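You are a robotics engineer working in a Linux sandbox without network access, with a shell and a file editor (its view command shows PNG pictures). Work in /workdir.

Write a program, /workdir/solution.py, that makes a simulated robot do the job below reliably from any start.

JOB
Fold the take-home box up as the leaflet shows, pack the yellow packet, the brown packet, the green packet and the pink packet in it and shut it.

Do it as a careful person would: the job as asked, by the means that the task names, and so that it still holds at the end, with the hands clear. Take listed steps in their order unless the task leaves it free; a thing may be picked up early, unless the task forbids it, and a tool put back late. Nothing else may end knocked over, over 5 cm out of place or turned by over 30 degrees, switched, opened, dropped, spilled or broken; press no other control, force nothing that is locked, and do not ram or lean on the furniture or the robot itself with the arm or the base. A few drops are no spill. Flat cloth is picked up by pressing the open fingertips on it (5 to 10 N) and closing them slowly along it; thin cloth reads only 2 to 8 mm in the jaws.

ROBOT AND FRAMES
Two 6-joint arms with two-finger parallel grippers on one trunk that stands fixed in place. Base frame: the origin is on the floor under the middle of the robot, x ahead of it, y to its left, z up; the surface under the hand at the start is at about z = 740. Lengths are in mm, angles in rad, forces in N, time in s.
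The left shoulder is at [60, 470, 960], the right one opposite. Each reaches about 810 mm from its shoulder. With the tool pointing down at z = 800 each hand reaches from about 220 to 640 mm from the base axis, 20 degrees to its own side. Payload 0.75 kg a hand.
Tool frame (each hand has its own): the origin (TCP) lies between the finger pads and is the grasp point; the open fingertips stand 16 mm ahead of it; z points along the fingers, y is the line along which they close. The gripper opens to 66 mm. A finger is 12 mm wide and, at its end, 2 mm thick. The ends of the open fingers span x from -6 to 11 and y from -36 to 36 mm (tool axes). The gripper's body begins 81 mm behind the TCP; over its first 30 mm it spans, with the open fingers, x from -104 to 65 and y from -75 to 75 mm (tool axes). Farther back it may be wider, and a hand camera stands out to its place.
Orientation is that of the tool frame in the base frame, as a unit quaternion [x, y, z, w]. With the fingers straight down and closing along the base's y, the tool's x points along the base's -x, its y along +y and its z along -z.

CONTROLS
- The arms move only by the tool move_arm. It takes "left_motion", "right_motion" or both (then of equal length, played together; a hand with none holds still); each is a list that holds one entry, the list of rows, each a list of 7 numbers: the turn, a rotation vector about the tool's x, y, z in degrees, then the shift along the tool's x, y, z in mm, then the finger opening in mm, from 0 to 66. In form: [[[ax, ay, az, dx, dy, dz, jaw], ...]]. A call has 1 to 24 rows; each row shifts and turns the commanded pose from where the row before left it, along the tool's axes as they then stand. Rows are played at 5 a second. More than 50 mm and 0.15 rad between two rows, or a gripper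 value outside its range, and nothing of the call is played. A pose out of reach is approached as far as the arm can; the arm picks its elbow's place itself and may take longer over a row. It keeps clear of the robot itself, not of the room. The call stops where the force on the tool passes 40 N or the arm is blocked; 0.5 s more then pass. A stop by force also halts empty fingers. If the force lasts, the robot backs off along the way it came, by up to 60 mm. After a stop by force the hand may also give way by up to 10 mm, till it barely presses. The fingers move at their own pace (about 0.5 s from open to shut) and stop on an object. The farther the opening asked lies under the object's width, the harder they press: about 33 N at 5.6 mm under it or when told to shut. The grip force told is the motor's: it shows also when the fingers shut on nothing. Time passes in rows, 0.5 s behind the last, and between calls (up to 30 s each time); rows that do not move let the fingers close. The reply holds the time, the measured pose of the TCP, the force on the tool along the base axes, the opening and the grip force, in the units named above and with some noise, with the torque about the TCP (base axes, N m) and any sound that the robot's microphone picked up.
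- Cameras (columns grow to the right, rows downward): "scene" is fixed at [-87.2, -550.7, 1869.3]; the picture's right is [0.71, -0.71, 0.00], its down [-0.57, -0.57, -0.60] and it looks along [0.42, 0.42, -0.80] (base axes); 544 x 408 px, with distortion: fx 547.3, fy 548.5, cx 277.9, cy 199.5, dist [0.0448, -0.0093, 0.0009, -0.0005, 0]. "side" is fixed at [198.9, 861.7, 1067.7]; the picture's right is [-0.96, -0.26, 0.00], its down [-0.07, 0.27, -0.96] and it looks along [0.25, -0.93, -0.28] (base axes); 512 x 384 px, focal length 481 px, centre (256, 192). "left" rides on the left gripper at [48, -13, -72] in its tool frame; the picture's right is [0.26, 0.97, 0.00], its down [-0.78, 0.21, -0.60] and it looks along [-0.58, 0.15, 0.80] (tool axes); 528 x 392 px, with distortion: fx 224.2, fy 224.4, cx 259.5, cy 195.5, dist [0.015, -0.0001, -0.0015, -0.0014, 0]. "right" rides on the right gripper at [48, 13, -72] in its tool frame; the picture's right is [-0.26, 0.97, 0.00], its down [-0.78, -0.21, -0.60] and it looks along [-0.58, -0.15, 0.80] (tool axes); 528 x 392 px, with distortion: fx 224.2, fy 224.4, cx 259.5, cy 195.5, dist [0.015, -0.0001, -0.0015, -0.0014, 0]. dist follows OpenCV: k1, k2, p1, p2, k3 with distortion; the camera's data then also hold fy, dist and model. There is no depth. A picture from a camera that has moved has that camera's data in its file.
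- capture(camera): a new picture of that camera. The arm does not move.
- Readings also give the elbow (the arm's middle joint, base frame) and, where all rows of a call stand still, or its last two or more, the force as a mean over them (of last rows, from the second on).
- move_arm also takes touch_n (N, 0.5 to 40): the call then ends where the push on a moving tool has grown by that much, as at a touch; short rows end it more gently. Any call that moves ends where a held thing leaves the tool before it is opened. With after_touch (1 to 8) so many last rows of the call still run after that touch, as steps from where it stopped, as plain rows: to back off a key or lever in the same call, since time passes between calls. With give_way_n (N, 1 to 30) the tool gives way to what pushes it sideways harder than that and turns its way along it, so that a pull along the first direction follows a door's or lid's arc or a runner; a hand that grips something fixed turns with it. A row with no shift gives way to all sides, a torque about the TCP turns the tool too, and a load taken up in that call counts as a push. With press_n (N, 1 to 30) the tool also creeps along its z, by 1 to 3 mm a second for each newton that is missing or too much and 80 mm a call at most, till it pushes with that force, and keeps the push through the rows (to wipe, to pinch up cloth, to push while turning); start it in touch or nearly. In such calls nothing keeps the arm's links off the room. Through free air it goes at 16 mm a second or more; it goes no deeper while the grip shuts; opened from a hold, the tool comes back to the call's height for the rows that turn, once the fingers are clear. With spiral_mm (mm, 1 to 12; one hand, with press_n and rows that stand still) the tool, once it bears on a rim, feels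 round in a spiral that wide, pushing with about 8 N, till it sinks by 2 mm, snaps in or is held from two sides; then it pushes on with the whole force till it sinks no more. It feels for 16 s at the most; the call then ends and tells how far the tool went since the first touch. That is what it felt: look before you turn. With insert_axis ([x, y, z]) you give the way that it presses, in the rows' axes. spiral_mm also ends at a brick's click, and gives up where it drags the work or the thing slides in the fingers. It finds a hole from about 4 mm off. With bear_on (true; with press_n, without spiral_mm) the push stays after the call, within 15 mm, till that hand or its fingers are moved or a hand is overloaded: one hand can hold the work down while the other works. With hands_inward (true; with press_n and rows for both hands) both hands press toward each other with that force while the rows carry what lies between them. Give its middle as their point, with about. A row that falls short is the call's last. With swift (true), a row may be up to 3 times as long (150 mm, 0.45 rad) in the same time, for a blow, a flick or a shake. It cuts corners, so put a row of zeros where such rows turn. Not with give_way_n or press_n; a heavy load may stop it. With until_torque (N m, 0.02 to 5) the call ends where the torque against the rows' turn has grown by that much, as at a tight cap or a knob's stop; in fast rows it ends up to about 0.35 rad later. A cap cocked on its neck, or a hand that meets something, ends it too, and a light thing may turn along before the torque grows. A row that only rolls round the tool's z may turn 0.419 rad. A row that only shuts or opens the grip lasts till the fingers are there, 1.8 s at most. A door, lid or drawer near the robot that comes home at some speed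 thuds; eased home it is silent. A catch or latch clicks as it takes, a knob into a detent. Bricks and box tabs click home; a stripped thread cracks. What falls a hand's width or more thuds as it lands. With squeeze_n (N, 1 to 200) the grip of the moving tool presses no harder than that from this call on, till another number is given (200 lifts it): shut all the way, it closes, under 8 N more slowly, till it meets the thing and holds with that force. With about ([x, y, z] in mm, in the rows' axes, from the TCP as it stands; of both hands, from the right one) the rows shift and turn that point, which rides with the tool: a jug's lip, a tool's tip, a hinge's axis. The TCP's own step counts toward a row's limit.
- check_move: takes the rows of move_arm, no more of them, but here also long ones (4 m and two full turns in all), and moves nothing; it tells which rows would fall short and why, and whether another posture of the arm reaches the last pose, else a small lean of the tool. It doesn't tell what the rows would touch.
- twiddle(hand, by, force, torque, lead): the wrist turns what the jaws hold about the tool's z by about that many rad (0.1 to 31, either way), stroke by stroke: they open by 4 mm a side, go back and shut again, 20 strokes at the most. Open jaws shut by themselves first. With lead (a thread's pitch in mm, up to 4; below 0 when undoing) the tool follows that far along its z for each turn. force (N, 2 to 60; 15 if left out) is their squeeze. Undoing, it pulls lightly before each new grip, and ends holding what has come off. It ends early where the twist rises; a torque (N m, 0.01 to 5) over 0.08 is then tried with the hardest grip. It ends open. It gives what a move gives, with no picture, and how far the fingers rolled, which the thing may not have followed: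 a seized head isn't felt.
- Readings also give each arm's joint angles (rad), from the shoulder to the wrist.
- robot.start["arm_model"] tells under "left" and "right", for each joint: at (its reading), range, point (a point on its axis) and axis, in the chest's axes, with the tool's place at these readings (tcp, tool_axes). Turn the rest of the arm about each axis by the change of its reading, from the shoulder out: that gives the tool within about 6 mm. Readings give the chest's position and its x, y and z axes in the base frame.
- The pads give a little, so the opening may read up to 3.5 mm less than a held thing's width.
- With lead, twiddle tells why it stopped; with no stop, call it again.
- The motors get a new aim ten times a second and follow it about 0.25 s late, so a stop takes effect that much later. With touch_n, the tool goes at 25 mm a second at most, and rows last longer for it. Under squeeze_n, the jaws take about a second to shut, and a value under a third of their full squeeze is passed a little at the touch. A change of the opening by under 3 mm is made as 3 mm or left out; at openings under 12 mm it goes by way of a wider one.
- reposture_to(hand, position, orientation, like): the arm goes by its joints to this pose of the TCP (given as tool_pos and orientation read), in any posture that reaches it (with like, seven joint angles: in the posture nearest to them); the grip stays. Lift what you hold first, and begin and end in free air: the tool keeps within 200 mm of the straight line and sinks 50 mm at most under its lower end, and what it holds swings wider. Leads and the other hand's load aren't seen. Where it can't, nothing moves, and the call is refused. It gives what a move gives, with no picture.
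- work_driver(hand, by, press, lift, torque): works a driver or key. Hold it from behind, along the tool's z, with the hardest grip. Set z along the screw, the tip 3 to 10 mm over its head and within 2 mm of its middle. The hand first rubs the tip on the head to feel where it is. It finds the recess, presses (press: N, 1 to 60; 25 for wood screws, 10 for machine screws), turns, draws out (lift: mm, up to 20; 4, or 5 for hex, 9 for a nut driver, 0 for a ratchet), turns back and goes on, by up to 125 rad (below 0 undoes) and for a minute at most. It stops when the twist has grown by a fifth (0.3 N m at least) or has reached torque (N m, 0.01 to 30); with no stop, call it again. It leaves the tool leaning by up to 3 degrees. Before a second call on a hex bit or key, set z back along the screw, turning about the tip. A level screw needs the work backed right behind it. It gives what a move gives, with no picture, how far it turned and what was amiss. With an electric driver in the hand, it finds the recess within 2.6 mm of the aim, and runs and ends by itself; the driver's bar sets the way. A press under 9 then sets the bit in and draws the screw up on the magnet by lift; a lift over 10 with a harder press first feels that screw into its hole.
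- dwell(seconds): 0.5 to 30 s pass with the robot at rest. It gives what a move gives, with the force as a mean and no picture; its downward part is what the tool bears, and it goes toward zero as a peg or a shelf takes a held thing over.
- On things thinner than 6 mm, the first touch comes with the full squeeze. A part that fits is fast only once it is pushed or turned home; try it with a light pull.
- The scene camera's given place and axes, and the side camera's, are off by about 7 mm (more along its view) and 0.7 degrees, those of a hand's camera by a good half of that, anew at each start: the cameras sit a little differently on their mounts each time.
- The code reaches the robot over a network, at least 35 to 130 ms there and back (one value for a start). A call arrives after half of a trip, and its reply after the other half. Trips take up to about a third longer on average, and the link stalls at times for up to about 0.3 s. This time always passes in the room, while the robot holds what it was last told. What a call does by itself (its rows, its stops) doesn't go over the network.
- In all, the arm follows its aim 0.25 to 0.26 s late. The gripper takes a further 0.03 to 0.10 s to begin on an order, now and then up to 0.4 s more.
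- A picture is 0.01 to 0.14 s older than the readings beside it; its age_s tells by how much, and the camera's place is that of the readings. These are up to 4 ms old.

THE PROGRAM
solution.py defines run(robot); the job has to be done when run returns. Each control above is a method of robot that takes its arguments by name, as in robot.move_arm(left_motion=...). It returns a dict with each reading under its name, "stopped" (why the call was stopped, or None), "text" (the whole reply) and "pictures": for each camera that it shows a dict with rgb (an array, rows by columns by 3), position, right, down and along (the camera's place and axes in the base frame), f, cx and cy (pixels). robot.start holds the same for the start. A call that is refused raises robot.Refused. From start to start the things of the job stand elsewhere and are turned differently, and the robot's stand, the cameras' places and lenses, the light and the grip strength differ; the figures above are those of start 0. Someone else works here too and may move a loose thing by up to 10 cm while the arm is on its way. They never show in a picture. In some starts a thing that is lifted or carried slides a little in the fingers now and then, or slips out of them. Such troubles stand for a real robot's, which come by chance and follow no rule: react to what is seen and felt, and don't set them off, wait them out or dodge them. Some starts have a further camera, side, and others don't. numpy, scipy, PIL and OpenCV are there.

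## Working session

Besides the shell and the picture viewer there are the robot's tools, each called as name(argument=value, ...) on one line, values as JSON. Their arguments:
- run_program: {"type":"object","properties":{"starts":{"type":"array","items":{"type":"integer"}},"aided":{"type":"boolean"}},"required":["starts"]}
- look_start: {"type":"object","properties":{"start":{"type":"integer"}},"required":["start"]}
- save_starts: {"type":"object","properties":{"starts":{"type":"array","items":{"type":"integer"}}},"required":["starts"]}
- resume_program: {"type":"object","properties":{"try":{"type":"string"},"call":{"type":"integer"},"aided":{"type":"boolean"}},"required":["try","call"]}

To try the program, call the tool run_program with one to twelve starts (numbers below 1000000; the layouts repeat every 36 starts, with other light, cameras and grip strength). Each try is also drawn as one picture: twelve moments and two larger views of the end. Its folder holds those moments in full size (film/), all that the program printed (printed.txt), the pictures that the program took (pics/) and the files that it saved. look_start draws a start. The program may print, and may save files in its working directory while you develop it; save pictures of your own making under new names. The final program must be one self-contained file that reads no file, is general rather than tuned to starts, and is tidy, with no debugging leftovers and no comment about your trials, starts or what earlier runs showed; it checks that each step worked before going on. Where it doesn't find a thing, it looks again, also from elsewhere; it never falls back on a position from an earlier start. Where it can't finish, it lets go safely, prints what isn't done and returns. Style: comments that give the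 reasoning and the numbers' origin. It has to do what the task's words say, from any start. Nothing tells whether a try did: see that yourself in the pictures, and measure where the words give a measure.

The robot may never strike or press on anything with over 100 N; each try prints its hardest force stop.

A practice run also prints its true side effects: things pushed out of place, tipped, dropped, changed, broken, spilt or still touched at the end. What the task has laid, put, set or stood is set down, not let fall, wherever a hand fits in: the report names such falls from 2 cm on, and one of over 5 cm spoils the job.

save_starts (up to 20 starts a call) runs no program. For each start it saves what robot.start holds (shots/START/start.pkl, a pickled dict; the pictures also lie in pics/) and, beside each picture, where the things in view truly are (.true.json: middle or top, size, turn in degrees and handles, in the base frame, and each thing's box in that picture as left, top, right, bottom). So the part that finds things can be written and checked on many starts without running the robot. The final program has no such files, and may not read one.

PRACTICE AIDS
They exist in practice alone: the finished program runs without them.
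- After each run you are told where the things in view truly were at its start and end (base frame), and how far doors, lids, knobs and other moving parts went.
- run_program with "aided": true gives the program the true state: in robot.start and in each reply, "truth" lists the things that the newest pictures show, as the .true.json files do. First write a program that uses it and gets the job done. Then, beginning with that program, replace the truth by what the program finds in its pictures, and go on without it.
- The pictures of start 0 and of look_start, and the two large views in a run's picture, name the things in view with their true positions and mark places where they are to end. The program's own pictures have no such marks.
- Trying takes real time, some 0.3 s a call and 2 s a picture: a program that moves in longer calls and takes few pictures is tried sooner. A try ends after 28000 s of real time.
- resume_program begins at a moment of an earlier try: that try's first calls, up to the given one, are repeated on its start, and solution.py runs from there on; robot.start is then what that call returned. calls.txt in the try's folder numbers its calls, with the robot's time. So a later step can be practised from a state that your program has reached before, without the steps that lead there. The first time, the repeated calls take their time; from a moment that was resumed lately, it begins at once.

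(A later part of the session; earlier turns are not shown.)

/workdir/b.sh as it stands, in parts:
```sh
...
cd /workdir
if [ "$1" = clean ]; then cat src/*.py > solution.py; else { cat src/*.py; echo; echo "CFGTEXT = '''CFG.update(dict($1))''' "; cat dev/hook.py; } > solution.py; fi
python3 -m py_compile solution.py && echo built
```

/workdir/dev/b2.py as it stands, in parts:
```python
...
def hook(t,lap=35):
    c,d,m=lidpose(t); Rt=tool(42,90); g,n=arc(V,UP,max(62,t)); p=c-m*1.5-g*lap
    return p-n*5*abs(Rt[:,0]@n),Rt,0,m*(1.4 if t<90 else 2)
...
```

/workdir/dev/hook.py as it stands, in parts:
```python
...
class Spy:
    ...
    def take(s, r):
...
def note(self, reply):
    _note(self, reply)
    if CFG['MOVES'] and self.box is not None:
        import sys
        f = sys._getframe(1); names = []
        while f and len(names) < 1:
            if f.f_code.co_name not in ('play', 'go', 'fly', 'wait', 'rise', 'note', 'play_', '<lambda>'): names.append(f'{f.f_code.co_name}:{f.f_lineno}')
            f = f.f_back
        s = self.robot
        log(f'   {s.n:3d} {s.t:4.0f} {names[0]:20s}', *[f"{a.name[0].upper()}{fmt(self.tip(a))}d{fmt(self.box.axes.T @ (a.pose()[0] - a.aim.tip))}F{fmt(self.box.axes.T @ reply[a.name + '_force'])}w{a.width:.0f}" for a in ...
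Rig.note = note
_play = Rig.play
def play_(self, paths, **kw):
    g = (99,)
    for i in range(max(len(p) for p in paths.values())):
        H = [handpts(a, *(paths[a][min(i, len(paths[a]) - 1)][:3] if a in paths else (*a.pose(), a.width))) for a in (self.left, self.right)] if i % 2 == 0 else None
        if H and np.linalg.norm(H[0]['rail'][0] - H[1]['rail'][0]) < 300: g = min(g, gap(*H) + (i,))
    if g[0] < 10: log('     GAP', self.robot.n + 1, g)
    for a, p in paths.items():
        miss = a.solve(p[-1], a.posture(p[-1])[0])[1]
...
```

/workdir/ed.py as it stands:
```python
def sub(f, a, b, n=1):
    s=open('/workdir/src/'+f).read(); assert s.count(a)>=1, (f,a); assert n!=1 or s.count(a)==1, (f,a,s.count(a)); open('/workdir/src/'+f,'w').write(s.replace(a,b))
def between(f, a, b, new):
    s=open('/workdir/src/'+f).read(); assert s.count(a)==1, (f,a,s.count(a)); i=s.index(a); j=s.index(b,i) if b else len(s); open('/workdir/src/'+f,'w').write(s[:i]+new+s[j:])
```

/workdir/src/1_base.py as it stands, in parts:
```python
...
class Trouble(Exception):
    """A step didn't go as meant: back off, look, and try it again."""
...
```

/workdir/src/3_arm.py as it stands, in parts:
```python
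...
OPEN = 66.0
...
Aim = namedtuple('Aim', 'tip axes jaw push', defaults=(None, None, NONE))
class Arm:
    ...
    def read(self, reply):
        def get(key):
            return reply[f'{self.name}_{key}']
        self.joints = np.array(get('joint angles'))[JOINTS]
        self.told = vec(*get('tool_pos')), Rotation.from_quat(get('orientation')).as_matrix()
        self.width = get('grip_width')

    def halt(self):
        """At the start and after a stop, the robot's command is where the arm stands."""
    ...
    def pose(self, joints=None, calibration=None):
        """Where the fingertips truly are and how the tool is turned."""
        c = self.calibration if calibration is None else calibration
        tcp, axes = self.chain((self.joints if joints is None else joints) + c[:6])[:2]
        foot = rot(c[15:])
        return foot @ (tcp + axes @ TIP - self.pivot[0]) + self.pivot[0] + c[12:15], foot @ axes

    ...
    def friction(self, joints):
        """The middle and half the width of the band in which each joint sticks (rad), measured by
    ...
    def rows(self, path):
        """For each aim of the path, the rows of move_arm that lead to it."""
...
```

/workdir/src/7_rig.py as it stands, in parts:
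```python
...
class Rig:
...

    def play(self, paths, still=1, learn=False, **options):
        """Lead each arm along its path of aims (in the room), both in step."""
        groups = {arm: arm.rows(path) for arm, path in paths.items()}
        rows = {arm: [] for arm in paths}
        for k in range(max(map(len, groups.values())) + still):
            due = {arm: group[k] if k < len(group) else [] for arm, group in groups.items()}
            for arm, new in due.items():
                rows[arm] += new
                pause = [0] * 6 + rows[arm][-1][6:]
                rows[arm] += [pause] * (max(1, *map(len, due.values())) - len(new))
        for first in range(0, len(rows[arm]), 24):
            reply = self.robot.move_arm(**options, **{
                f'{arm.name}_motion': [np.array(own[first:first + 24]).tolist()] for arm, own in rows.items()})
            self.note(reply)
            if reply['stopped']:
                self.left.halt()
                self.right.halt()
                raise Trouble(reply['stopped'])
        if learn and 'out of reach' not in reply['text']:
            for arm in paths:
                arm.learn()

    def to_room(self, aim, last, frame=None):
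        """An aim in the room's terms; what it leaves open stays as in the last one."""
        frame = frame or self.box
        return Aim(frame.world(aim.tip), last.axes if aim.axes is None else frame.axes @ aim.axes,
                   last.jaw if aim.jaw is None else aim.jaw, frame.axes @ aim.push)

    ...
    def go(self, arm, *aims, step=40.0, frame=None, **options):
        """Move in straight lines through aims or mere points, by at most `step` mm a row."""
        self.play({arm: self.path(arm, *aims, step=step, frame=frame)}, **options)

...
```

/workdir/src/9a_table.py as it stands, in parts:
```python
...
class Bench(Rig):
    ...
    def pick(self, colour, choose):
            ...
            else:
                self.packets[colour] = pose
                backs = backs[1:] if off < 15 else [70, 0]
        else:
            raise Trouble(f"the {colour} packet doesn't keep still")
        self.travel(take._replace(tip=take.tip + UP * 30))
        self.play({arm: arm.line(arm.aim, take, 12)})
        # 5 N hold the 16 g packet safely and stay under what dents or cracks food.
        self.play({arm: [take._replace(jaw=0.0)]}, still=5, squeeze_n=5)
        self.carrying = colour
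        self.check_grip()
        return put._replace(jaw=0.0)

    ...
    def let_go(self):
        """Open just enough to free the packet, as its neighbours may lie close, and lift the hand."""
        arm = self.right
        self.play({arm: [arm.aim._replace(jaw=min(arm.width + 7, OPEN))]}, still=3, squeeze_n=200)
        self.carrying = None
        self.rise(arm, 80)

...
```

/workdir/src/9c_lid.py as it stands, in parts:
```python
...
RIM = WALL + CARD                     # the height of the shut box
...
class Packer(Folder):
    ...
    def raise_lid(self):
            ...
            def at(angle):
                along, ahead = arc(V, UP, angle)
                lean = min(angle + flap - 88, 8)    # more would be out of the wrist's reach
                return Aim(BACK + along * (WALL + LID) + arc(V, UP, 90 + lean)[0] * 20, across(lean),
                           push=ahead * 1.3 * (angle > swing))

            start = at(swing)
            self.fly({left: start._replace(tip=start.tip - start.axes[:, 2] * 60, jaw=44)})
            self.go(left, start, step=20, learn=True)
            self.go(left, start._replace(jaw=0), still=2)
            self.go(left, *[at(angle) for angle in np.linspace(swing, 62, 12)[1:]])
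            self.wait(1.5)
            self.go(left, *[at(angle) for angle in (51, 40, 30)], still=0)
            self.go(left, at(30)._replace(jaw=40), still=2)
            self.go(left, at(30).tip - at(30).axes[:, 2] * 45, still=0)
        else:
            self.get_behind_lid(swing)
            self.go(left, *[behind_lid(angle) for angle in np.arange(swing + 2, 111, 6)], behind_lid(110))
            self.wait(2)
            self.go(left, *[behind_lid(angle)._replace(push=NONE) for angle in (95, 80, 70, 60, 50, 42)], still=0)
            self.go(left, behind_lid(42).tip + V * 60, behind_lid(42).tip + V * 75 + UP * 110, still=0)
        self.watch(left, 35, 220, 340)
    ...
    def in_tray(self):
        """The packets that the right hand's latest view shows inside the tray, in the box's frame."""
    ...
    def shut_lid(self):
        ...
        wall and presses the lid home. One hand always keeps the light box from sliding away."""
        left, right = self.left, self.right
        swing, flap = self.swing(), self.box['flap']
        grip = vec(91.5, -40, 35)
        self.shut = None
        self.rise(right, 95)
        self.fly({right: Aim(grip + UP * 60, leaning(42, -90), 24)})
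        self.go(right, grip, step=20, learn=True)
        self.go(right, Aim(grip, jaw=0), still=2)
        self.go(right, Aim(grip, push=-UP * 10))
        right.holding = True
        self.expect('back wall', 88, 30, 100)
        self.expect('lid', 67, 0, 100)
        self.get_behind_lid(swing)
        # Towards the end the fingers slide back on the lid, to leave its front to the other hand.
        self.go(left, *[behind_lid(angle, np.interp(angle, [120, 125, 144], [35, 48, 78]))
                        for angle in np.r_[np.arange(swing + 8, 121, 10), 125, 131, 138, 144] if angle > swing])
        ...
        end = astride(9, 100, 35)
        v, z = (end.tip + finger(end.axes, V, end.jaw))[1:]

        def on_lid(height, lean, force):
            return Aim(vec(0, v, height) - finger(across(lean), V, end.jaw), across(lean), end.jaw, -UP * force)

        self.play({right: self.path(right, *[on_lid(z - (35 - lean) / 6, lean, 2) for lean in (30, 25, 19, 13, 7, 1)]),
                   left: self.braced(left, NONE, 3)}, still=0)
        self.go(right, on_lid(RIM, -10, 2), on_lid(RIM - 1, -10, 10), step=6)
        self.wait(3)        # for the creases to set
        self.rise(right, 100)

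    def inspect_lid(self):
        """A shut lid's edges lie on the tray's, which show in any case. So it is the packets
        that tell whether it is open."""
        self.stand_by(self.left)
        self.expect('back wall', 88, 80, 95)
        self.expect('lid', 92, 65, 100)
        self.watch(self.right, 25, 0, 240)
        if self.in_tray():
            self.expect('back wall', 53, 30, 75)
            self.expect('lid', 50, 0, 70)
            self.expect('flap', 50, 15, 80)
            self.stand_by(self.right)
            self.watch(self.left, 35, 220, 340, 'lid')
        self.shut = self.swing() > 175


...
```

```bash
cd /workdir && python3 lg.py 062_start7 546 571 | grep -v PACKET; python3 lg.py 061_start7 461 512
```

```text
  LOOK 546 q=0.50 [391.2 -77.0 0.3] err[2.2 -4.0 -0.5] ns=91 nfe=84? nbe=87(90) fs=89 ffe=85? fbe=87(90) fw=88 wt=96(81)* iw=95(98) bw=97(91) l=56(64)* nwg=89 fwg=98 fl=54
547 t878 shut_lid:2033 L[1 25 73]d[1 1 -7]F[-1 0 3]w0 R[-3 -99 155]d[6 -2 2]F[4 4 0]w31  l=68 
548 t879 shut_lid:2034 R[0 -70 121]d[2 0 2]F[-3 -3 1]w31   
549 t881 shut_lid:2035 R[1 -70 98]d[1 0 4]F[0 1 2]w31 T[389 -72 1]  
550 t883 shut_lid:2037 L[2 110 81]d[2 0 1]F[-3 5 1]w40  bw=89 l=70 
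551 t885 shut_lid:2038 L[0 100 13]d[0 1 1]F[-4 4 2]w40   
552 t887 shut_lid:2039 L[1 97 1]d[1 2 1]F[1 2 20]w39   
553 t889 shut_lid:2043 L[-2 96 0]d[-2 1 0]F[0 4 23]w40 R[-3 -56 81]d[-3 5 2]F[0 -3 3]w32 T[387 -74 0] bw=87 l=74 fl=98 
554 t890 shut_lid:2047 R[-4 -57 76]d[-4 5 2]F[1 -4 3]w32  l=76 fl=100 
555 t891 shut_lid:2047 R[-3 -57 72]d[-3 5 3]F[0 -4 3]w32  l=78 fl=102 
556 t892 shut_lid:2047 R[-4 -57 65]d[-4 5 2]F[0 -4 2]w32  l=80 fl=104 
557 t893 shut_lid:2047 R[-4 -58 60]d[-4 4 2]F[1 -4 2]w32 T[387 -74 1] l=82 
558 t895 shut_lid:2056 L[-4 94 0]d[-4 -1 0]F[1 -2 21]w40 R[-3 -64 61]d[-3 1 -1]F[-4 -4 2]w35 T[386 -76 0] l=86 fl=90 
559 t897 shut_lid:2058 R[-6 -69 40]d[-6 -4 -8]F[0 -2 3]w35  l=95 fl=85 
560 t901 shut_lid:2059    
561 t902 shut_lid:2060 R[-2 -66 98]d[-2 -1 -2]F[-1 -1 -3]w35   
STEP call 561 t902 see whether the lid is shut 
562 t904 stand_by:1301 L[1 96 108]d[1 1 -2]F[0 0 -2]w40 T[386 -77 1]  
563 t907 stand_by:1304 R[0 -65 101]d[0 0 1]F[-1 -1 -2]w35   
564 t910 watch:1313 R[-1 -42 137]d[-1 0 -1]F[5 3 -1]w64   
  LOOK 567 q=0.71 [389.0 -75.2 0.3] err[3.0 1.8 -0.3] fs=93(90) wt=96(81)* bw=91(87) l=91(95) fl=55(84)*
STEP call 567 t910 None 
>> The box is folded, packed and shut.
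568 t914 withdraw:2157 R[2 -44 139]d[0 0 0]F[4 3 -2]w64   
569 t916 withdraw:2157 R[2 -45 139]d[0 -1 1]F[-3 -2 1]w64   
570 t917 withdraw:2159 R[4 -67 183]d[2 -2 -1]F[0 1 -3]w64   
571 t919 stand_by:1304    
>> calls 571 t919 steps 35 last: None | T[386 -77 1] ns=90 nfe=90 nbe=89 fs=90 ffe=90 fbe=90 fw=89 wt=81 iw=98 bw=87 l=95 nwg=90 fwg=97 fl=84
  LOOK 461 q=0.65 [391.2 -77.0 0.7] err[0.2 -5.0 -0.2] ffe=86? wt=97(81)*
  PACKET 461 green [370 -70 91] 0.98 err[2 -1 -1] z15 tilt0
  PACKET 461 pink [600 -202 4] 0.96 err[-3 1 1] z12 tilt0
  PACKET 461 yellow [445 -71 90] 0.72 err[-1 0 -0] z15 tilt0
  PACKET 461 brown [412 -69 91] 0.83 err[2 -2 -0] z15 tilt0
  PACKET 461 green [371 -72 91] 0.87 err[3 -3 -1] z15 tilt0
  PACKET 461 pink [538 -204 2] 0.08 err[-65 -1 -1] z12 tilt0
STEP call 461 t724 pack the pink packet 
462 t731 lead:1400 R[128 -99 131]d[-67 31 3]F[-6 -3 0]w66   
463 t735 lead:1400 R[196 -130 127]d[1 0 -1]F[-9 -4 -1]w66   
  PACKET 464 pink [605 -204 3] 0.88 err[2 -1 0] z12 tilt0
465 t736 lead:1400 R[212 -130 59]d[0 0 0]F[-8 -3 0]w66   
  PACKET 466 pink [592 -152 2] 0.69 err[-1 2 -1] z12 tilt0
467 t737 pick:1441 R[211 -128 62]d[-1 2 -1]F[2 0 -2]w66  ffe=90 
468 t739 lead:1400 R[188 -77 128]d[0 1 0]F[1 0 -2]w66   
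  PACKET 469 pink [587 -119 4] 0.84 err[1 -2 0] z12 tilt0
470 t740 lead:1400 R[183 -48 128]d[-1 0 0]F[-9 -6 -1]w66   
  PACKET 471 pink [589 -118 4] 0.88 err[3 -1 0] z12 tilt0
472 t742 lead:1400 R[197 -42 61]d[0 1 2]F[-9 -7 0]w66   
  PACKET 473 pink [592 -119 4] 0.81 err[6 -2 0] z12 tilt0
474 t743 pick:1441 R[198 -43 63]d[1 0 0]F[-1 -1 -3]w66   
475 t745 lead:1400 R[177 -46 123]d[0 0 -2]F[8 6 -2]w66   
  PACKET 476 pink [586 -118 4] 0.90 err[0 -1 -0] z12 tilt0
477 t746 lead:1400 R[193 -44 59]d[-2 -1 0]F[-7 -5 2]w66   
  PACKET 478 pink [585 -119 4] 0.84 err[-1 -2 0] z12 tilt0
479 t748 lead:1400 R[193 -43 41]d[0 2 2]F[-9 -6 1]w54   
480 t750 pick:1454 R[192 -45 7]d[-1 -1 -2]F[-5 -4 1]w54   
481 t752 pick:1456 R[195 -44 16]d[2 1 7]F[10 7 0]w26   
482 t754 bring:1464 R[195 -45 83]d[1 -1 9]F[-3 -2 -1]w0   P[0 -4 -71]/0/0
>> Trouble when trying to pack the pink packet: the pink packet is not in the hand
483 t755 withdraw:2131 R[195 -45 86]d[2 0 12]F[-4 -2 -2]w0   
484 t756 withdraw:2131 R[192 -45 72]d[-2 0 -2]F[3 1 2]w0   
485 t758 withdraw:2133 R[185 -46 123]d[0 -1 -1]F[-1 0 -3]w0   
486 t763 stand_by:1304 R[82 -137 183]d[62 52 -38]F[6 3 0]w40   
487 t767 stand_by:1304    
  LOOK 490 q=0.64 [392.1 -74.2 0.8] err[1.1 -2.2 -0.0] fw=88 wt=96(81)*
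  PACKET 490 pink [586 -118 6] 0.91 err[0 -2 2] z12 tilt0
STEP call 490 t767 pack the pink packet 
491 t773 lead:1400 R[117 -104 169]d[-64 -56 41]F[-6 -4 -1]w66   
492 t777 lead:1400 R[182 -47 135]d[1 2 7]F[-8 -6 -1]w66   
  PACKET 493 pink [587 -117 4] 0.88 err[1 -1 -0] z12 tilt0
494 t778 lead:1400 R[194 -44 62]d[0 2 3]F[-9 -6 1]w66   
  PACKET 495 pink [591 -118 4] 0.75 err[5 -2 0] z12 tilt0
496 t780 pick:1441 R[197 -44 75]d[3 2 12]F[-4 -2 -1]w66   
497 t782 lead:1400 R[175 -50 124]d[0 -2 -1]F[9 5 -1]w66   
  PACKET 498 pink [586 -117 4] 0.90 err[-0 -1 -0] z12 tilt0
499 t783 lead:1400 R[193 -44 60]d[0 2 1]F[-5 -3 2]w66   
  PACKET 500 pink [585 -119 4] 0.85 err[-1 -3 0] z12 tilt0
501 t785 lead:1400 R[192 -47 39]d[0 0 0]F[-9 -6 1]w54   
502 t786 pick:1454 R[191 -48 5]d[-1 -1 -4]F[-5 -3 2]w54   
503 t788 pick:1456 R[192 -46 10]d[0 1 1]F[-3 -4 1]w29   
504 t790 bring:1464 R[191 -47 71]d[-1 0 -3]F[0 0 -3]w29   P[-1 -3 3]/1/0
505 t795 lead:1400 R[200 -64 89]d[-7 14 15]F[0 1 -2]w29   P[-3 3 2]/18/-2
506 t800 lead:1400 R[206 -78 71]d[0 0 -3]F[11 6 -1]w29   P[-4 -3 2]/1/0
508 t801 set_down:1478 R[202 -80 38]d[-2 1 -2]F[3 2 1]w29   P[-4 -3 2]/1/0
509 t803 set_down:1479 R[203 -80 13]d[-1 1 3]F[0 0 2]w29   P[-5 -3 3]/0/0
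  SLIP 509 [-4.13 -3.44 0.45] [0.61] Grasp(lean=10, skew=0, tilt=0, offset=0)
510 t804 let_go:1491 R[202 -81 11]d[-1 1 1]F[-5 -3 2]w36   P[-6 -3 1]/0/-1
511 t806 let_go:1493 R[203 -83 80]d[-1 -1 0]F[1 1 -2]w36   
STEP call 511 t806 pack the pink packet 
512 t807 lead:1400 R[197 -89 130]d[-1 -2 2]F[0 0 -2]w66   
```

View /workdir/runs/062_start7/film.png

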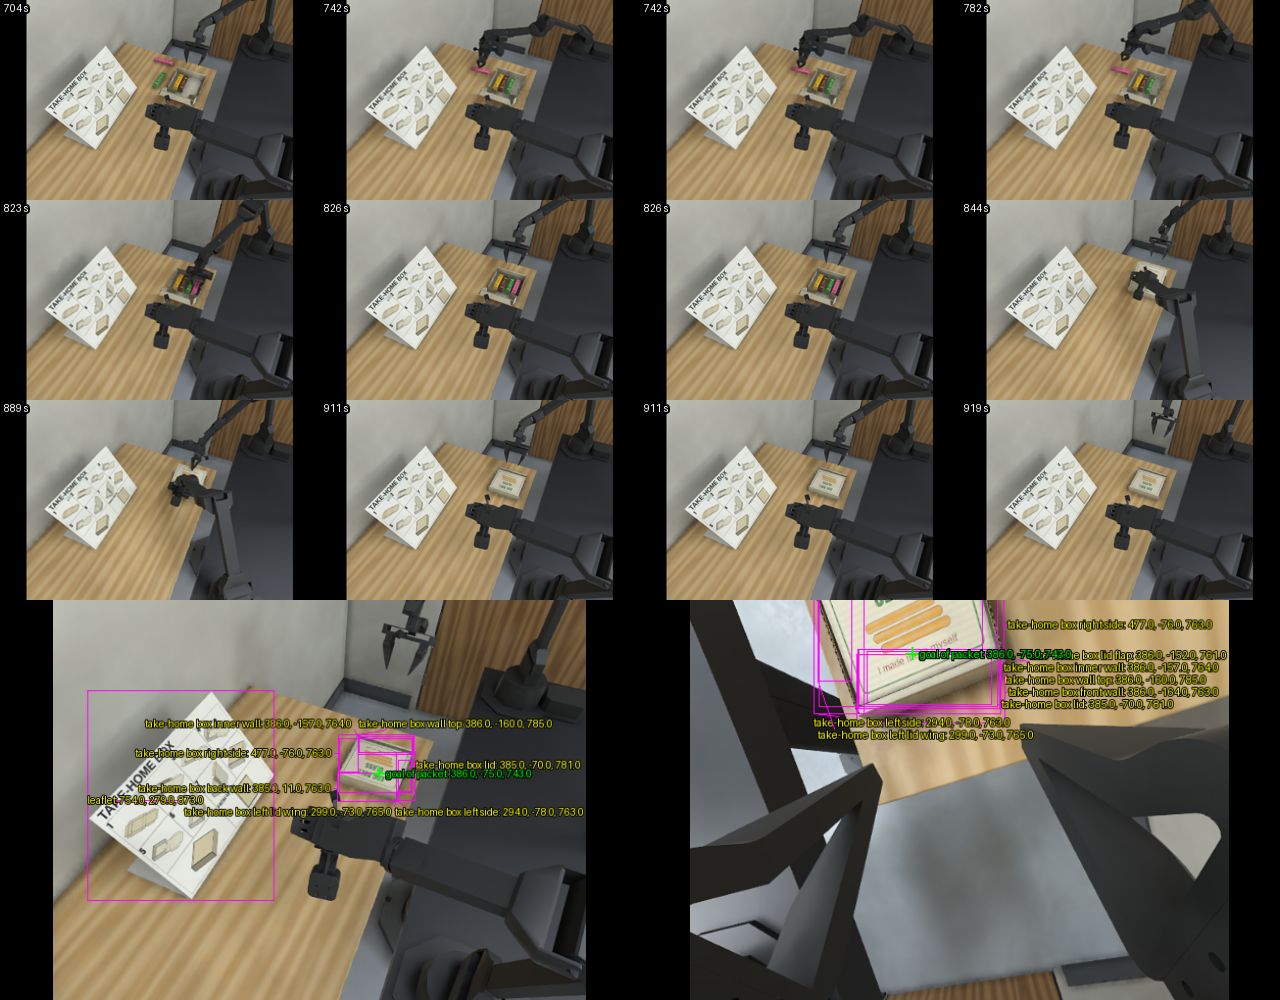

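```bash
cd /workdir && python3 lg.py 062_start7 564 568 | grep PACKET; cat src/9b_fold.py
```

```text
  PACKET 567 yellow [384 120 60] 0.00 err[-21 192 -31] z15 tilt0
  PACKET 567 brown [564 -180 10] -0.00 err[123 -105 -81] z15 tilt0
  PACKET 567 green [407 5 6] -0.04 err[2 77 -85] z15 tilt0
  PACKET 567 pink [564 -180 10] -0.00 err[123 -105 -81] z15 tilt0


# ------------------------------------------------------------------------------------- folding
# A crease springs back to about 0.57 of the farthest that it was bent, once that was held for
# some seconds; so each is bent well past its place.

SET = 0.57
# For each short flap: the angles at which it may rest, and how hard it resists at its edge (N).
# The lid's flap has to stay short of square: springing against the front wall, it holds the lid.
Flap = namedtuple('Flap', 'low best high resistance')
FLAPS = {'far side': Flap(83, 89, 96, 6.0), 'near side': Flap(83, 89, 96, 6.0),
         'far wing': Flap(84, 89, 100, 6.0), 'near wing': Flap(84, 89, 100, 6.0),
         'flap': Flap(48, 57, 67, 6.0)}
Hinge = namedtuple('Hinge', 'point out length')


class Folder(Bench):
    def __init__(self, robot):
        super().__init__(robot)
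        self.farthest = {}
        self.locked = False

    def reached(self, arm, hinge):
        """The angle of a flap that the outer finger is pushing, from where that finger is."""
        axes = self.box.axes.T @ arm.pose()[1]
        tip = self.tip(arm) + finger(axes, hinge.out, arm.width) - hinge.point
        return heading([tip @ hinge.out, tip[2]]) + np.degrees(MID / np.hypot(tip @ hinge.out, tip[2]))

    def prise(self, arm, holder, hinge, axes, press, lift, top):
        """Lift a flap off the table. No finger fits under it, so the inner face of one presses on
        its edge, towards the crease, and takes it up by friction; slowly at first, or it slips."""
        point, out, length = hinge
        offset = finger(axes, out, OPEN, corner=True)
        start = point + out * length - UP * MID - offset
        self.rise(arm, 70)
        self.fly({arm: Aim(start + out * 8 + UP * 70, axes, OPEN)})
        self.go(arm, start + out * 8 + UP * 10, step=25, learn=True)
        self.go(arm, Aim(start + out * 8, push=-UP * 6), step=5)
        felt = UP * np.clip(self.tip(arm)[2] - start[2], -4, 4)      # where the table is

        def at(angle, force):
            along, ahead = arc(out, UP, angle)
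            return Aim(point + along * length - ahead * MID - offset + felt,
                       push=ahead * force - along * np.interp(angle, [8, 18], [14, press]))

        arm.lifting = True
        self.go(arm, Aim(start + felt, push=-out * 6 - UP * 4), step=3, still=0)
        self.play({arm: self.path(arm, *[Aim(start + felt, push=-out * f - UP * 4) for f in (10, 15)]),
                   holder: self.braced(holder, out * 0.55 * press, 2)})
        arm.lifting = False
        shares = [0, 0.012, 0.024, 0.05, 0.07, 0.11, 0.14, 0.19, 0.24, 0.33, 0.43, 0.52, 0.62, 0.71, 0.81, 0.9]
        forces = lift * np.interp(shares, [0, 0.012, 0.024, 0.05, 0.24, 0.52], [-0.3, 0, 0, 0.2, 0.7, 1])
        self.go(arm, *[at(top * share, force) for share, force in zip(shares, forces)], still=0)
        for _ in range(4):
            tip = self.tip(arm) + offset - felt - point
            radius = np.hypot(tip @ out, tip[2])
            angle = heading([tip @ out, tip[2]]) + np.degrees(MID / length)
            if angle > top - 4 or radius < length - 10:         # there, or slipped off
                break
            lift += min(2, 0.15 * (top - angle))
            self.go(arm, at(top, lift), still=0)
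        self.wait(1)
        self.play({arm: self.path(arm, self.box.local(arm.aim.tip) + out * 12, start + out * 10 + UP * 40),
                   holder: self.braced(holder, NONE)}, still=0)

    def bend(self, arm, holder, hinge, axes, now, top, resistance):
        """Get a finger behind a lifted flap and push it over to `top`; returns how far it went."""
        point, out, length = hinge
        tilt = np.degrees(np.arcsin(-np.sign(axes[:, 1] @ out) * axes[2, 1])) + 4    # of the inner face
        face = arc(UP, out, tilt)[0]
        first = np.clip(now - 5, 12, 40) if now < 45 else now - 22

        def at(angle, extra=0.0):
            # First the flap's edge rides on the finger's face, then the fingertip on the flap.
            along, ahead = arc(out, UP, angle)
            steep = angle >= 90 - tilt
            lap = np.interp(angle, [50, 80], [min(length * np.sin(np.radians(first)) - 3, 12), 9])
            jaw = np.interp(angle, [40, 90], [OPEN, 16])
            if now < 45:
                force = resistance * length / (length - lap * steep) * np.clip((angle - first) / 18, 0, 1)
                inward = np.interp(angle, [30, 65], [8, 0])
            else:           # a crease that is already bent is soft up to where it was
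                force, inward = resistance * np.clip((angle - now) / (now / SET - now), 0, 1), 0
            tip = point + along * length - ahead * MID - (along if steep else face) * lap
            return Aim(tip - finger(axes, out, jaw, angle < 50), axes, jaw, ahead * (force + extra) - along * inward)

        start = at(first)._replace(push=NONE)
        self.rise(arm, 70)
        self.fly({arm: start._replace(tip=start.tip + out * 9 + UP * 60)})
        self.go(arm, start.tip + out * 7, step=15, learn=True)
        self.play({arm: self.path(arm, start._replace(push=-out * 2 * (now < 45)), at(first), step=4),
                   holder: self.braced(holder, out * 5, 4)}, still=0)
        slowly = first + vec(2, 5, 9, 14, 20, 27, 34, 41)
        angles = np.r_[slowly, np.arange(slowly[-1] + 13, top - 26, 14), top - 22, top - 16]
        self.go(arm, *[at(angle) for angle in angles if angle <= top - 16])
        # The rest by feel, since the soft arm is either behind or ahead of its aim.
        aim, extra, angle = top - 16, 0.0, self.reached(arm, hinge)
        gain = 0.1
        for _ in range(9):
            lack = top - angle
            if lack < 2.5:
                break
            extra += min(5, gain * lack) * (aim >= top)
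            aim = min(aim + 0.8 * lack, top)
            self.go(arm, at(aim, extra))
            angle = self.reached(arm, hinge)
            gain = min(0.8, gain * 2) if top - angle > 0.5 * lack else gain
        self.wait(2)
        angle = self.reached(arm, hinge)
        offset = finger(axes, out, 16)
        back = [point + arc(out, UP, a)[0] * (length - 2) - offset for a in np.linspace(top, min(85, SET * top), 4)]
        self.play({arm: self.path(arm, *back, back[-1] + out * 8 + UP * 35), holder: self.braced(holder, NONE)},
                  still=0)
        return angle

    def unbend(self, arm, hinge, axes, now, rest):
        """Push a flap that stands too far in outwards. Coming back from q it rests at 1.37 q + 9."""
        point, out, length = hinge

        def at(angle):
            along, ahead = arc(out, UP, angle)
            return Aim(point + along * (length - 9) + ahead * MID - finger(axes, -out, 30), axes, 30,
                       -ahead * np.interp(now - angle, [0, 35], [0, 3]))

        start, last = at(max(now, 90) + 20), (rest - 9) / 1.37
        self.rise(arm, 70)
        self.fly({arm: start._replace(tip=start.tip + UP * 50)})
        self.go(arm, start, step=20, learn=True)
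        self.go(arm, *[at(angle) for angle in np.linspace(now, last, 6)])
        self.wait(2)
        self.go(arm, at(now), start, still=0)

    def raise_flap(self, name):
        """Take a side, a wing or the lid's flap a stage nearer to its angle."""
        left, right, flap, panel = self.left, self.right, FLAPS[name], PANELS[name]
        side = name.endswith('side')
        spot, over = ((5, -5), 20) if side else ((0, 200), 240)
        if not right.holding:
            self.rise(left, 75)
            self.fly({left: viewing(leaning(40, 90), 0, over + 30, 250)})
        if self.hold(right, *spot, leaning(35, -85) if side else leaning(36, -92), 20):
            self.look()
        now = self.box[name]
        # The push goes through the holding fingertips, or the box would turn about them; the
        # hands then pass each other by a finger's breadth.
        u, v = self.tip(right)[:2] + [0, 17 if now < 10 else 35]
        if name == 'flap':
            point, axes = vec(u, *panel.crease[1:]), across(-12, 15)
        else:
            s = panel.out[0]
            point, axes = vec(panel.crease[0], v, MID), turn(V, 7 * s) @ leaning(30 if s > 0 else 20, 90)
        hinge = Hinge(point, panel.out, panel.length)
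        if now < 10:
            self.expect(name, 16, 0, 40)
            self.prise(left, right, hinge, axes, *((14, 5.5) if side else (15, 6.2)), 44)
        elif now < flap.low:
            self.expect(name, flap.best, 10, 115)
            for ear in ('front ear', 'back ear') if side else ():
                ear = name.replace('side', ear)
                self.expect(ear, self.box[ear] or -38, -60, 110)    # the table bends it back
            top = flap.best / SET
            if now > 45:
                top = min(self.farthest.get(name, now / SET) + (flap.best - now) / SET, 168)
            self.farthest[name] = self.bend(left, right, hinge, axes, now, top, flap.resistance)
        else:
            self.expect(name, flap.best, 30, 125)
            self.unbend(left, hinge, axes, now, flap.best)
        self.watch(left, 40, over, 230, name)

    def fold_ear(self, name):
        """Pinch an ear from above and swing it in about its crease. Pushing wouldn't do, as the
        side that carries it is softer than it is."""
        front = 'front' in name
        arm, holder = (self.right, self.left) if front else (self.left, self.right)
        view = arm, 30, -112 if front else 112, 235, name
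        if front and not holder.holding:
            self.stand_by(arm)
        if self.hold(holder, 0, *((45, leaning(33, 90)) if front else (-50, leaning(35, -90))), 12) or name in self.doubts:
            self.watch(*view)
        side = PANELS[PANELS[name].parent]
        up, inward = arc(side.out, UP, 88)
        foot = vec(side.crease[0], *PANELS[name].crease[1:])

        def at(angle, sign):
            along, ahead = arc(PANELS[name].out, inward, angle)
            return Aim(foot + up * 27 + along * 36, np.c_[np.cross(sign * ahead, -up), sign * ahead, -up])

        # Of the two ways round for the jaws, take the one that keeps the wrist off its stops.
        # Even so it can't follow an ear that is bent far back: the shutting jaws bring that in.
        now = self.box[name]
        angles = np.linspace(max(now, -15), 150, 12)
        sign = min((1, -1), key=lambda s: abs(arm.posture(self.to_room(at(angles.mean(), s), arm.aim))[0][5]))
        start = at(angles[0], sign)._replace(tip=at((now + angles[0]) / 2, sign).tip)
        self.expect(name, 85, -60, 115)
        self.rise(arm, 80)
        self.fly({arm: start._replace(tip=start.tip + UP * 55, jaw=56 if angles[0] < 50 else 36)})
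        self.go(arm, start, step=15, learn=True)
        self.go(arm, at(angles[0], sign)._replace(jaw=0), still=3)
        if arm.width > 0.5:
            self.go(arm, *[at(angle, sign) for angle in angles[1:]])
            self.wait(2.5)
            self.go(arm, *[at(angle, sign) for angle in np.linspace(150, 98, 5)[1:]], still=0)
        self.play({arm: [arm.aim._replace(jaw=24)]}, still=2)
        self.watch(*view)

    def front_edge(self):
        """From the front's lowest crease to the middle of its free edge."""
        edge = self.box.outlines()[NAMES.index('inner wall')][2:].mean(0)
        return self.box.local(edge) - PANELS['front wall'].crease

    def rolled(self):
        return self.box['wall top'] + self.box['inner wall']

    def fold_front(self):
        """Take the front a stage on: off the table, up, or over the ears and home."""
        left, right = self.left, self.right
        if not left.holding:
            self.stand_by(right)
        if self.hold(left, 0, 38, leaning(33, 90), 19 if self.box['front wall'] < 25 else 12):
            self.watch(right, 30, -90, 220, 'front wall')
        wall, rolled, edge = self.box['front wall'], self.rolled(), self.front_edge()
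        hinge = Hinge(PANELS['front wall'].crease, -V, norm(edge))
        if edge[2] < 45 and rolled < 55 or wall < 15:
            self.expect('front wall', 2 if edge[2] < 8 else 45, 0, 75)
            self.expect('inner wall', 8, -3, 30)
            self.box['wall top'] = 8
            if edge[2] < 8:     # pressed on its edge, the front curls at its two weak creases
                self.prise(right, left, Hinge(PANELS['wall top'].crease, -V, 46.6), across(8, 8), 9, 3.5, 52)
            else:
                self.raise_front(hinge)
            self.watch(right, 30, -90, 220, 'front wall')
            return
        # Let go, the wall springs back to about 50 degrees, unless its tabs are in their slots.
        standing, self.clicks = wall > 80, 0
        self.expect('front wall', 89, 25, 95)
        self.expect('inner wall', 90, 0, 100)
        self.box['wall top'] = 90
        if standing:
            self.fly({right: Aim(vec(0, -76, 70), across(0), 36)})
        else:
            self.roll_front(hinge, heading([-edge[1], edge[2]]), wall, rolled)
        self.lock_front()
        if self.clicks or standing:
            # A press on the wall's top seats the tabs fully.
            self.go(right, Aim(vec(0, -81, 62), across(0), 0), still=2)
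            self.go(right, vec(0, -81, 48), Aim(vec(0, -81, 46), push=-UP * 18), step=5, still=2)
        self.watch(right, 30, -55, 220, 'front wall')
        self.locked = self.box['front wall'] > 80 and (self.clicks >= 2 or standing)

    def raise_front(self, hinge):
        (point, out, length), axes = hinge, across(14, 15)
        offset, aims = finger(axes, out, OPEN), []
        for angle in range(10, 105, 12):
            (along, ahead), face = arc(out, UP, angle), arc(out, UP, max(angle, 72))[0]
            aims.append(Aim(point + along * length - ahead * MID - face * np.interp(angle, [10, 60], [11, 20]) - offset,
                            push=ahead * 3 - along * max(0, (60 - angle) / 12)))
        self.fly({self.right: Aim(point + out * (length + 9) + UP * 60 - offset, axes, OPEN)})
        self.go(self.right, point + out * (length + 7) + UP * 4 - offset, step=15, learn=True)
        self.go(self.right, *aims, still=8)
        self.go(self.right, aims[-1].tip + UP * 25 + out * 5, still=0)

    def roll_front(self, hinge, chord, wall, rolled):
        """Stand the front up against the ears and roll its upper part down behind them: the inner
        finger turns it over while the outer one keeps the wall upright."""
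        arm, (point, out, length), axes = self.right, hinge, across(42)
        # The inner wall's angle from flat, the hand's lean, and the opening that keeps the outer
        # finger at the wall.
        stages = [(90, 42, 43), (105, 42, 43), (120, 42, 43), (135, 42, 43), (150, 36, 46), (165, 28, 45),
                  (180, 20, 42), (195, 14, 39), (210, 8, 35), (225, 4, 31)]
        if rolled < 55:     # still straight enough for the inner finger to push it up near its edge
            jaw, side, radius, first = 43, V, length - 11, chord - 15
        else:               # it passes under the inner finger while the outer one pushes the wall
            jaw, side, radius, first, stages = OPEN, out, 35, wall - 25, stages[4:]
        aims = []
        for angle in np.linspace(first, 90, 6):
            along, ahead = arc(out, UP, angle)
            tip = point + along * radius - ahead * 3
            opening = np.clip((tip[2] - 6) * 1.5, 0, jaw) if side is V else jaw     # clear of the table
            aims.append(Aim(tip - finger(axes, side, opening), axes, opening,
                            ahead * (3 if side is V else 6) * (angle > first + 15)))
        self.fly({arm: aims[0]._replace(tip=vec(0, aims[0].tip[1] - 15, 105))})
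        self.go(arm, aims[0].tip - V * 5, learn=True)
        self.go(arm, *aims[1:])
        aims = []
        for angle, lean, jaw in stages:
            along, ahead = arc(out, UP, angle)
            crease = point + UP * 43.1 + out * MID + arc(out, UP, min(angle, 180))[0] * 6.7
            push = vec(0, np.interp(angle, [90, 120, 150, 180], [3, 3.5, 2, 0]), 8 * ahead[2])
            if rolled >= 55:    # only the outer finger has to push, until the inner one gets there
                push = V * 5 + UP * push[2] * np.clip((angle - 80 - min(rolled, 115)) / 30, 0, 1)
            aims.append(Aim(crease + along * 29 - ahead * 2.5 - finger(across(lean), V, jaw), across(lean), jaw, push))
        if rolled >= 55:        # the jaws are quicker than the arm, and mustn't shove the box
            self.go(arm, self.box.local(arm.aim.tip) + out * 4, aims[0], step=3)
        for part in filter(None, (aims[:-6], aims[-6:-3], aims[-3:])):
            self.slide(arm, *part)

    def lock_front(self):
        """Pinch the double wall at its foot, and slide the fingers down it till the tabs click."""
        arm, foot = self.right, vec(0, -82, 10)
        self.slide(arm, Aim(foot + V * 10, across(0), 36), step=4, still=2)
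        for jaw in (26, 20, 14, 0):
            self.slide(arm, Aim(foot + V * (max(jaw, 10) / 2 - 6), jaw=jaw), still=2)
        # The tabs may stick on the base. Leaning the hand lifts the inner wall against the outer one.
        for lean in (8, 12, 16):
            if arm.width < 11.5:    # two layers of card and the ears between them
                break
            for axes in (across(lean), across(0)):
                self.slide(arm, Aim(foot, axes), still=5)
        self.press(self.left, 6)
        self.slide(arm, Aim(foot), still=2, squeeze_n=12)
        for force in (8, 12, 16, 19, 22):
            if self.clicks >= 2 or not 5 < arm.width < 13:
                break
            self.slide(arm, Aim(foot - UP * 2, push=-UP * force))
        self.slide(arm, Aim(self.tip(arm)))
        self.slide(arm, Aim(self.tip(arm), jaw=28), still=2, squeeze_n=200)
        self.rise(arm, 62)

    def shift(self, goal):
        """Slide the tray by its front wall."""
        arm, grip = self.right, vec(0, -83, 30)
        self.rise(arm, 70)
        self.fly({arm: Aim(grip + UP * 40, across(0, 12), 30)})
        self.go(arm, grip, step=20, learn=True)
        self.go(arm, Aim(grip, jaw=0), still=2)
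        self.stand_by(self.left)
        self.box.pose = goal.copy()
        self.go(arm, Aim(grip, across(0, 12)), step=15, still=2)
        self.go(arm, Aim(grip, jaw=26), still=2)
        self.watch(arm, 30, -20, 240)
```

```bash
cd /workdir && cat > /tmp/e.py <<'EOF'
from ed import sub, between
between('7_rig.py', "        for first in range(0, len(rows[arm]), 24):", "    def to_room(", '''        for first in range(0, len(rows[arm]), 24):
            reply = self.send({arm: own[first:first + 24] for arm, own in rows.items()}, **options)
        if learn and 'out of reach' not in reply['text']:
            for arm in paths:
                arm.learn()

    def grip(self, arm, jaw, still=2, **options):
        """Open or shut the jaws, and leave the arm's command as it is."""
        arm.jaw = min(jaw, OPEN)
        arm.aim = arm.aim._replace(jaw=arm.jaw)
        self.send({arm: [[0] * 6 + [arm.jaw]] * (1 + still)}, **options)

''')
sub('7_rig.py', '''    def play(self, paths''', '''    def send(self, rows, **options):
        reply = self.robot.move_arm(**options, **{f'{arm.name}_motion': [np.array(own, float).tolist()]
                                                  for arm, own in rows.items()})
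        self.note(reply)
        if reply['stopped']:
            self.left.halt()
            self.right.halt()
            raise Trouble(reply['stopped'])
        return reply

    def play(self, paths''')
sub('9a_table.py', "self.play({arm: [take._replace(jaw=0.0)]}, still=5, squeeze_n=5)", "self.grip(arm, 0, still=5, squeeze_n=5)")
sub('9a_table.py', "self.play({arm: [arm.aim._replace(jaw=min(arm.width + 7, OPEN))]}, still=3, squeeze_n=200)", "self.grip(arm, arm.width + 7, still=3, squeeze_n=200)")
sub('9b_fold.py', "self.play({arm: [arm.aim._replace(jaw=24)]}, still=2)", "self.grip(arm, 24)")
sub('9b_fold.py', "self.go(arm, Aim(grip, jaw=0), still=2)", "self.grip(arm, 0)")
sub('9b_fold.py', "self.go(arm, Aim(grip, jaw=26), still=2)", "self.grip(arm, 26)")
sub('9c_lid.py', "self.go(left, start._replace(jaw=0), still=2)", "self.grip(left, 0)")
sub('9c_lid.py', "self.go(left, at(30)._replace(jaw=40), still=2)", "self.grip(left, 40)")
sub('9c_lid.py', "self.go(right, Aim(grip, jaw=0), still=2)", "self.grip(right, 0)")
sub('9c_lid.py', "self.go(right, on_lid(RIM, -10, 2), on_lid(RIM - 1, -10, 10), step=6)", "self.go(right, on_lid(RIM, -10, 2), on_lid(RIM - 5, -10, 7), step=6)     # till the flap is on the base")
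sub('9c_lid.py', "        if self.in_tray():\n", "        if len(self.in_tray()) > 1:\n")
s=open('dev/hook.py').read()
s=s.replace("""'note', 'play_', '<lambda>')""","""'note', 'play_', 'send', 'grip', 'slide', 'lead', '<lambda>')""")
s=s.replace("""Rig.note = note
""","""Rig.note = note
FREE = []
_learn = Arm.learn
def learn(self):
    FREE.append(dict(n=SPY.n, t=SPY.t, arm=self.name, wanted=self.wanted.copy(), joints=self.joints.copy(), sense=self.sense.copy(), lag=self.lag.copy(), friction=self.friction(self.wanted), command=self.command, tip=self.aim.tip, push=self.aim.push, err=self.pose()[0] - self.aim.tip))
    pickle.dump(FREE, open('free.pkl', 'wb'))
    _learn(self)
Arm.learn = learn
""")
open('dev/hook.py','w').write(s)
EOF
python3 /tmp/e.py && sh b.sh "MAX=5"
```

```text
built
```

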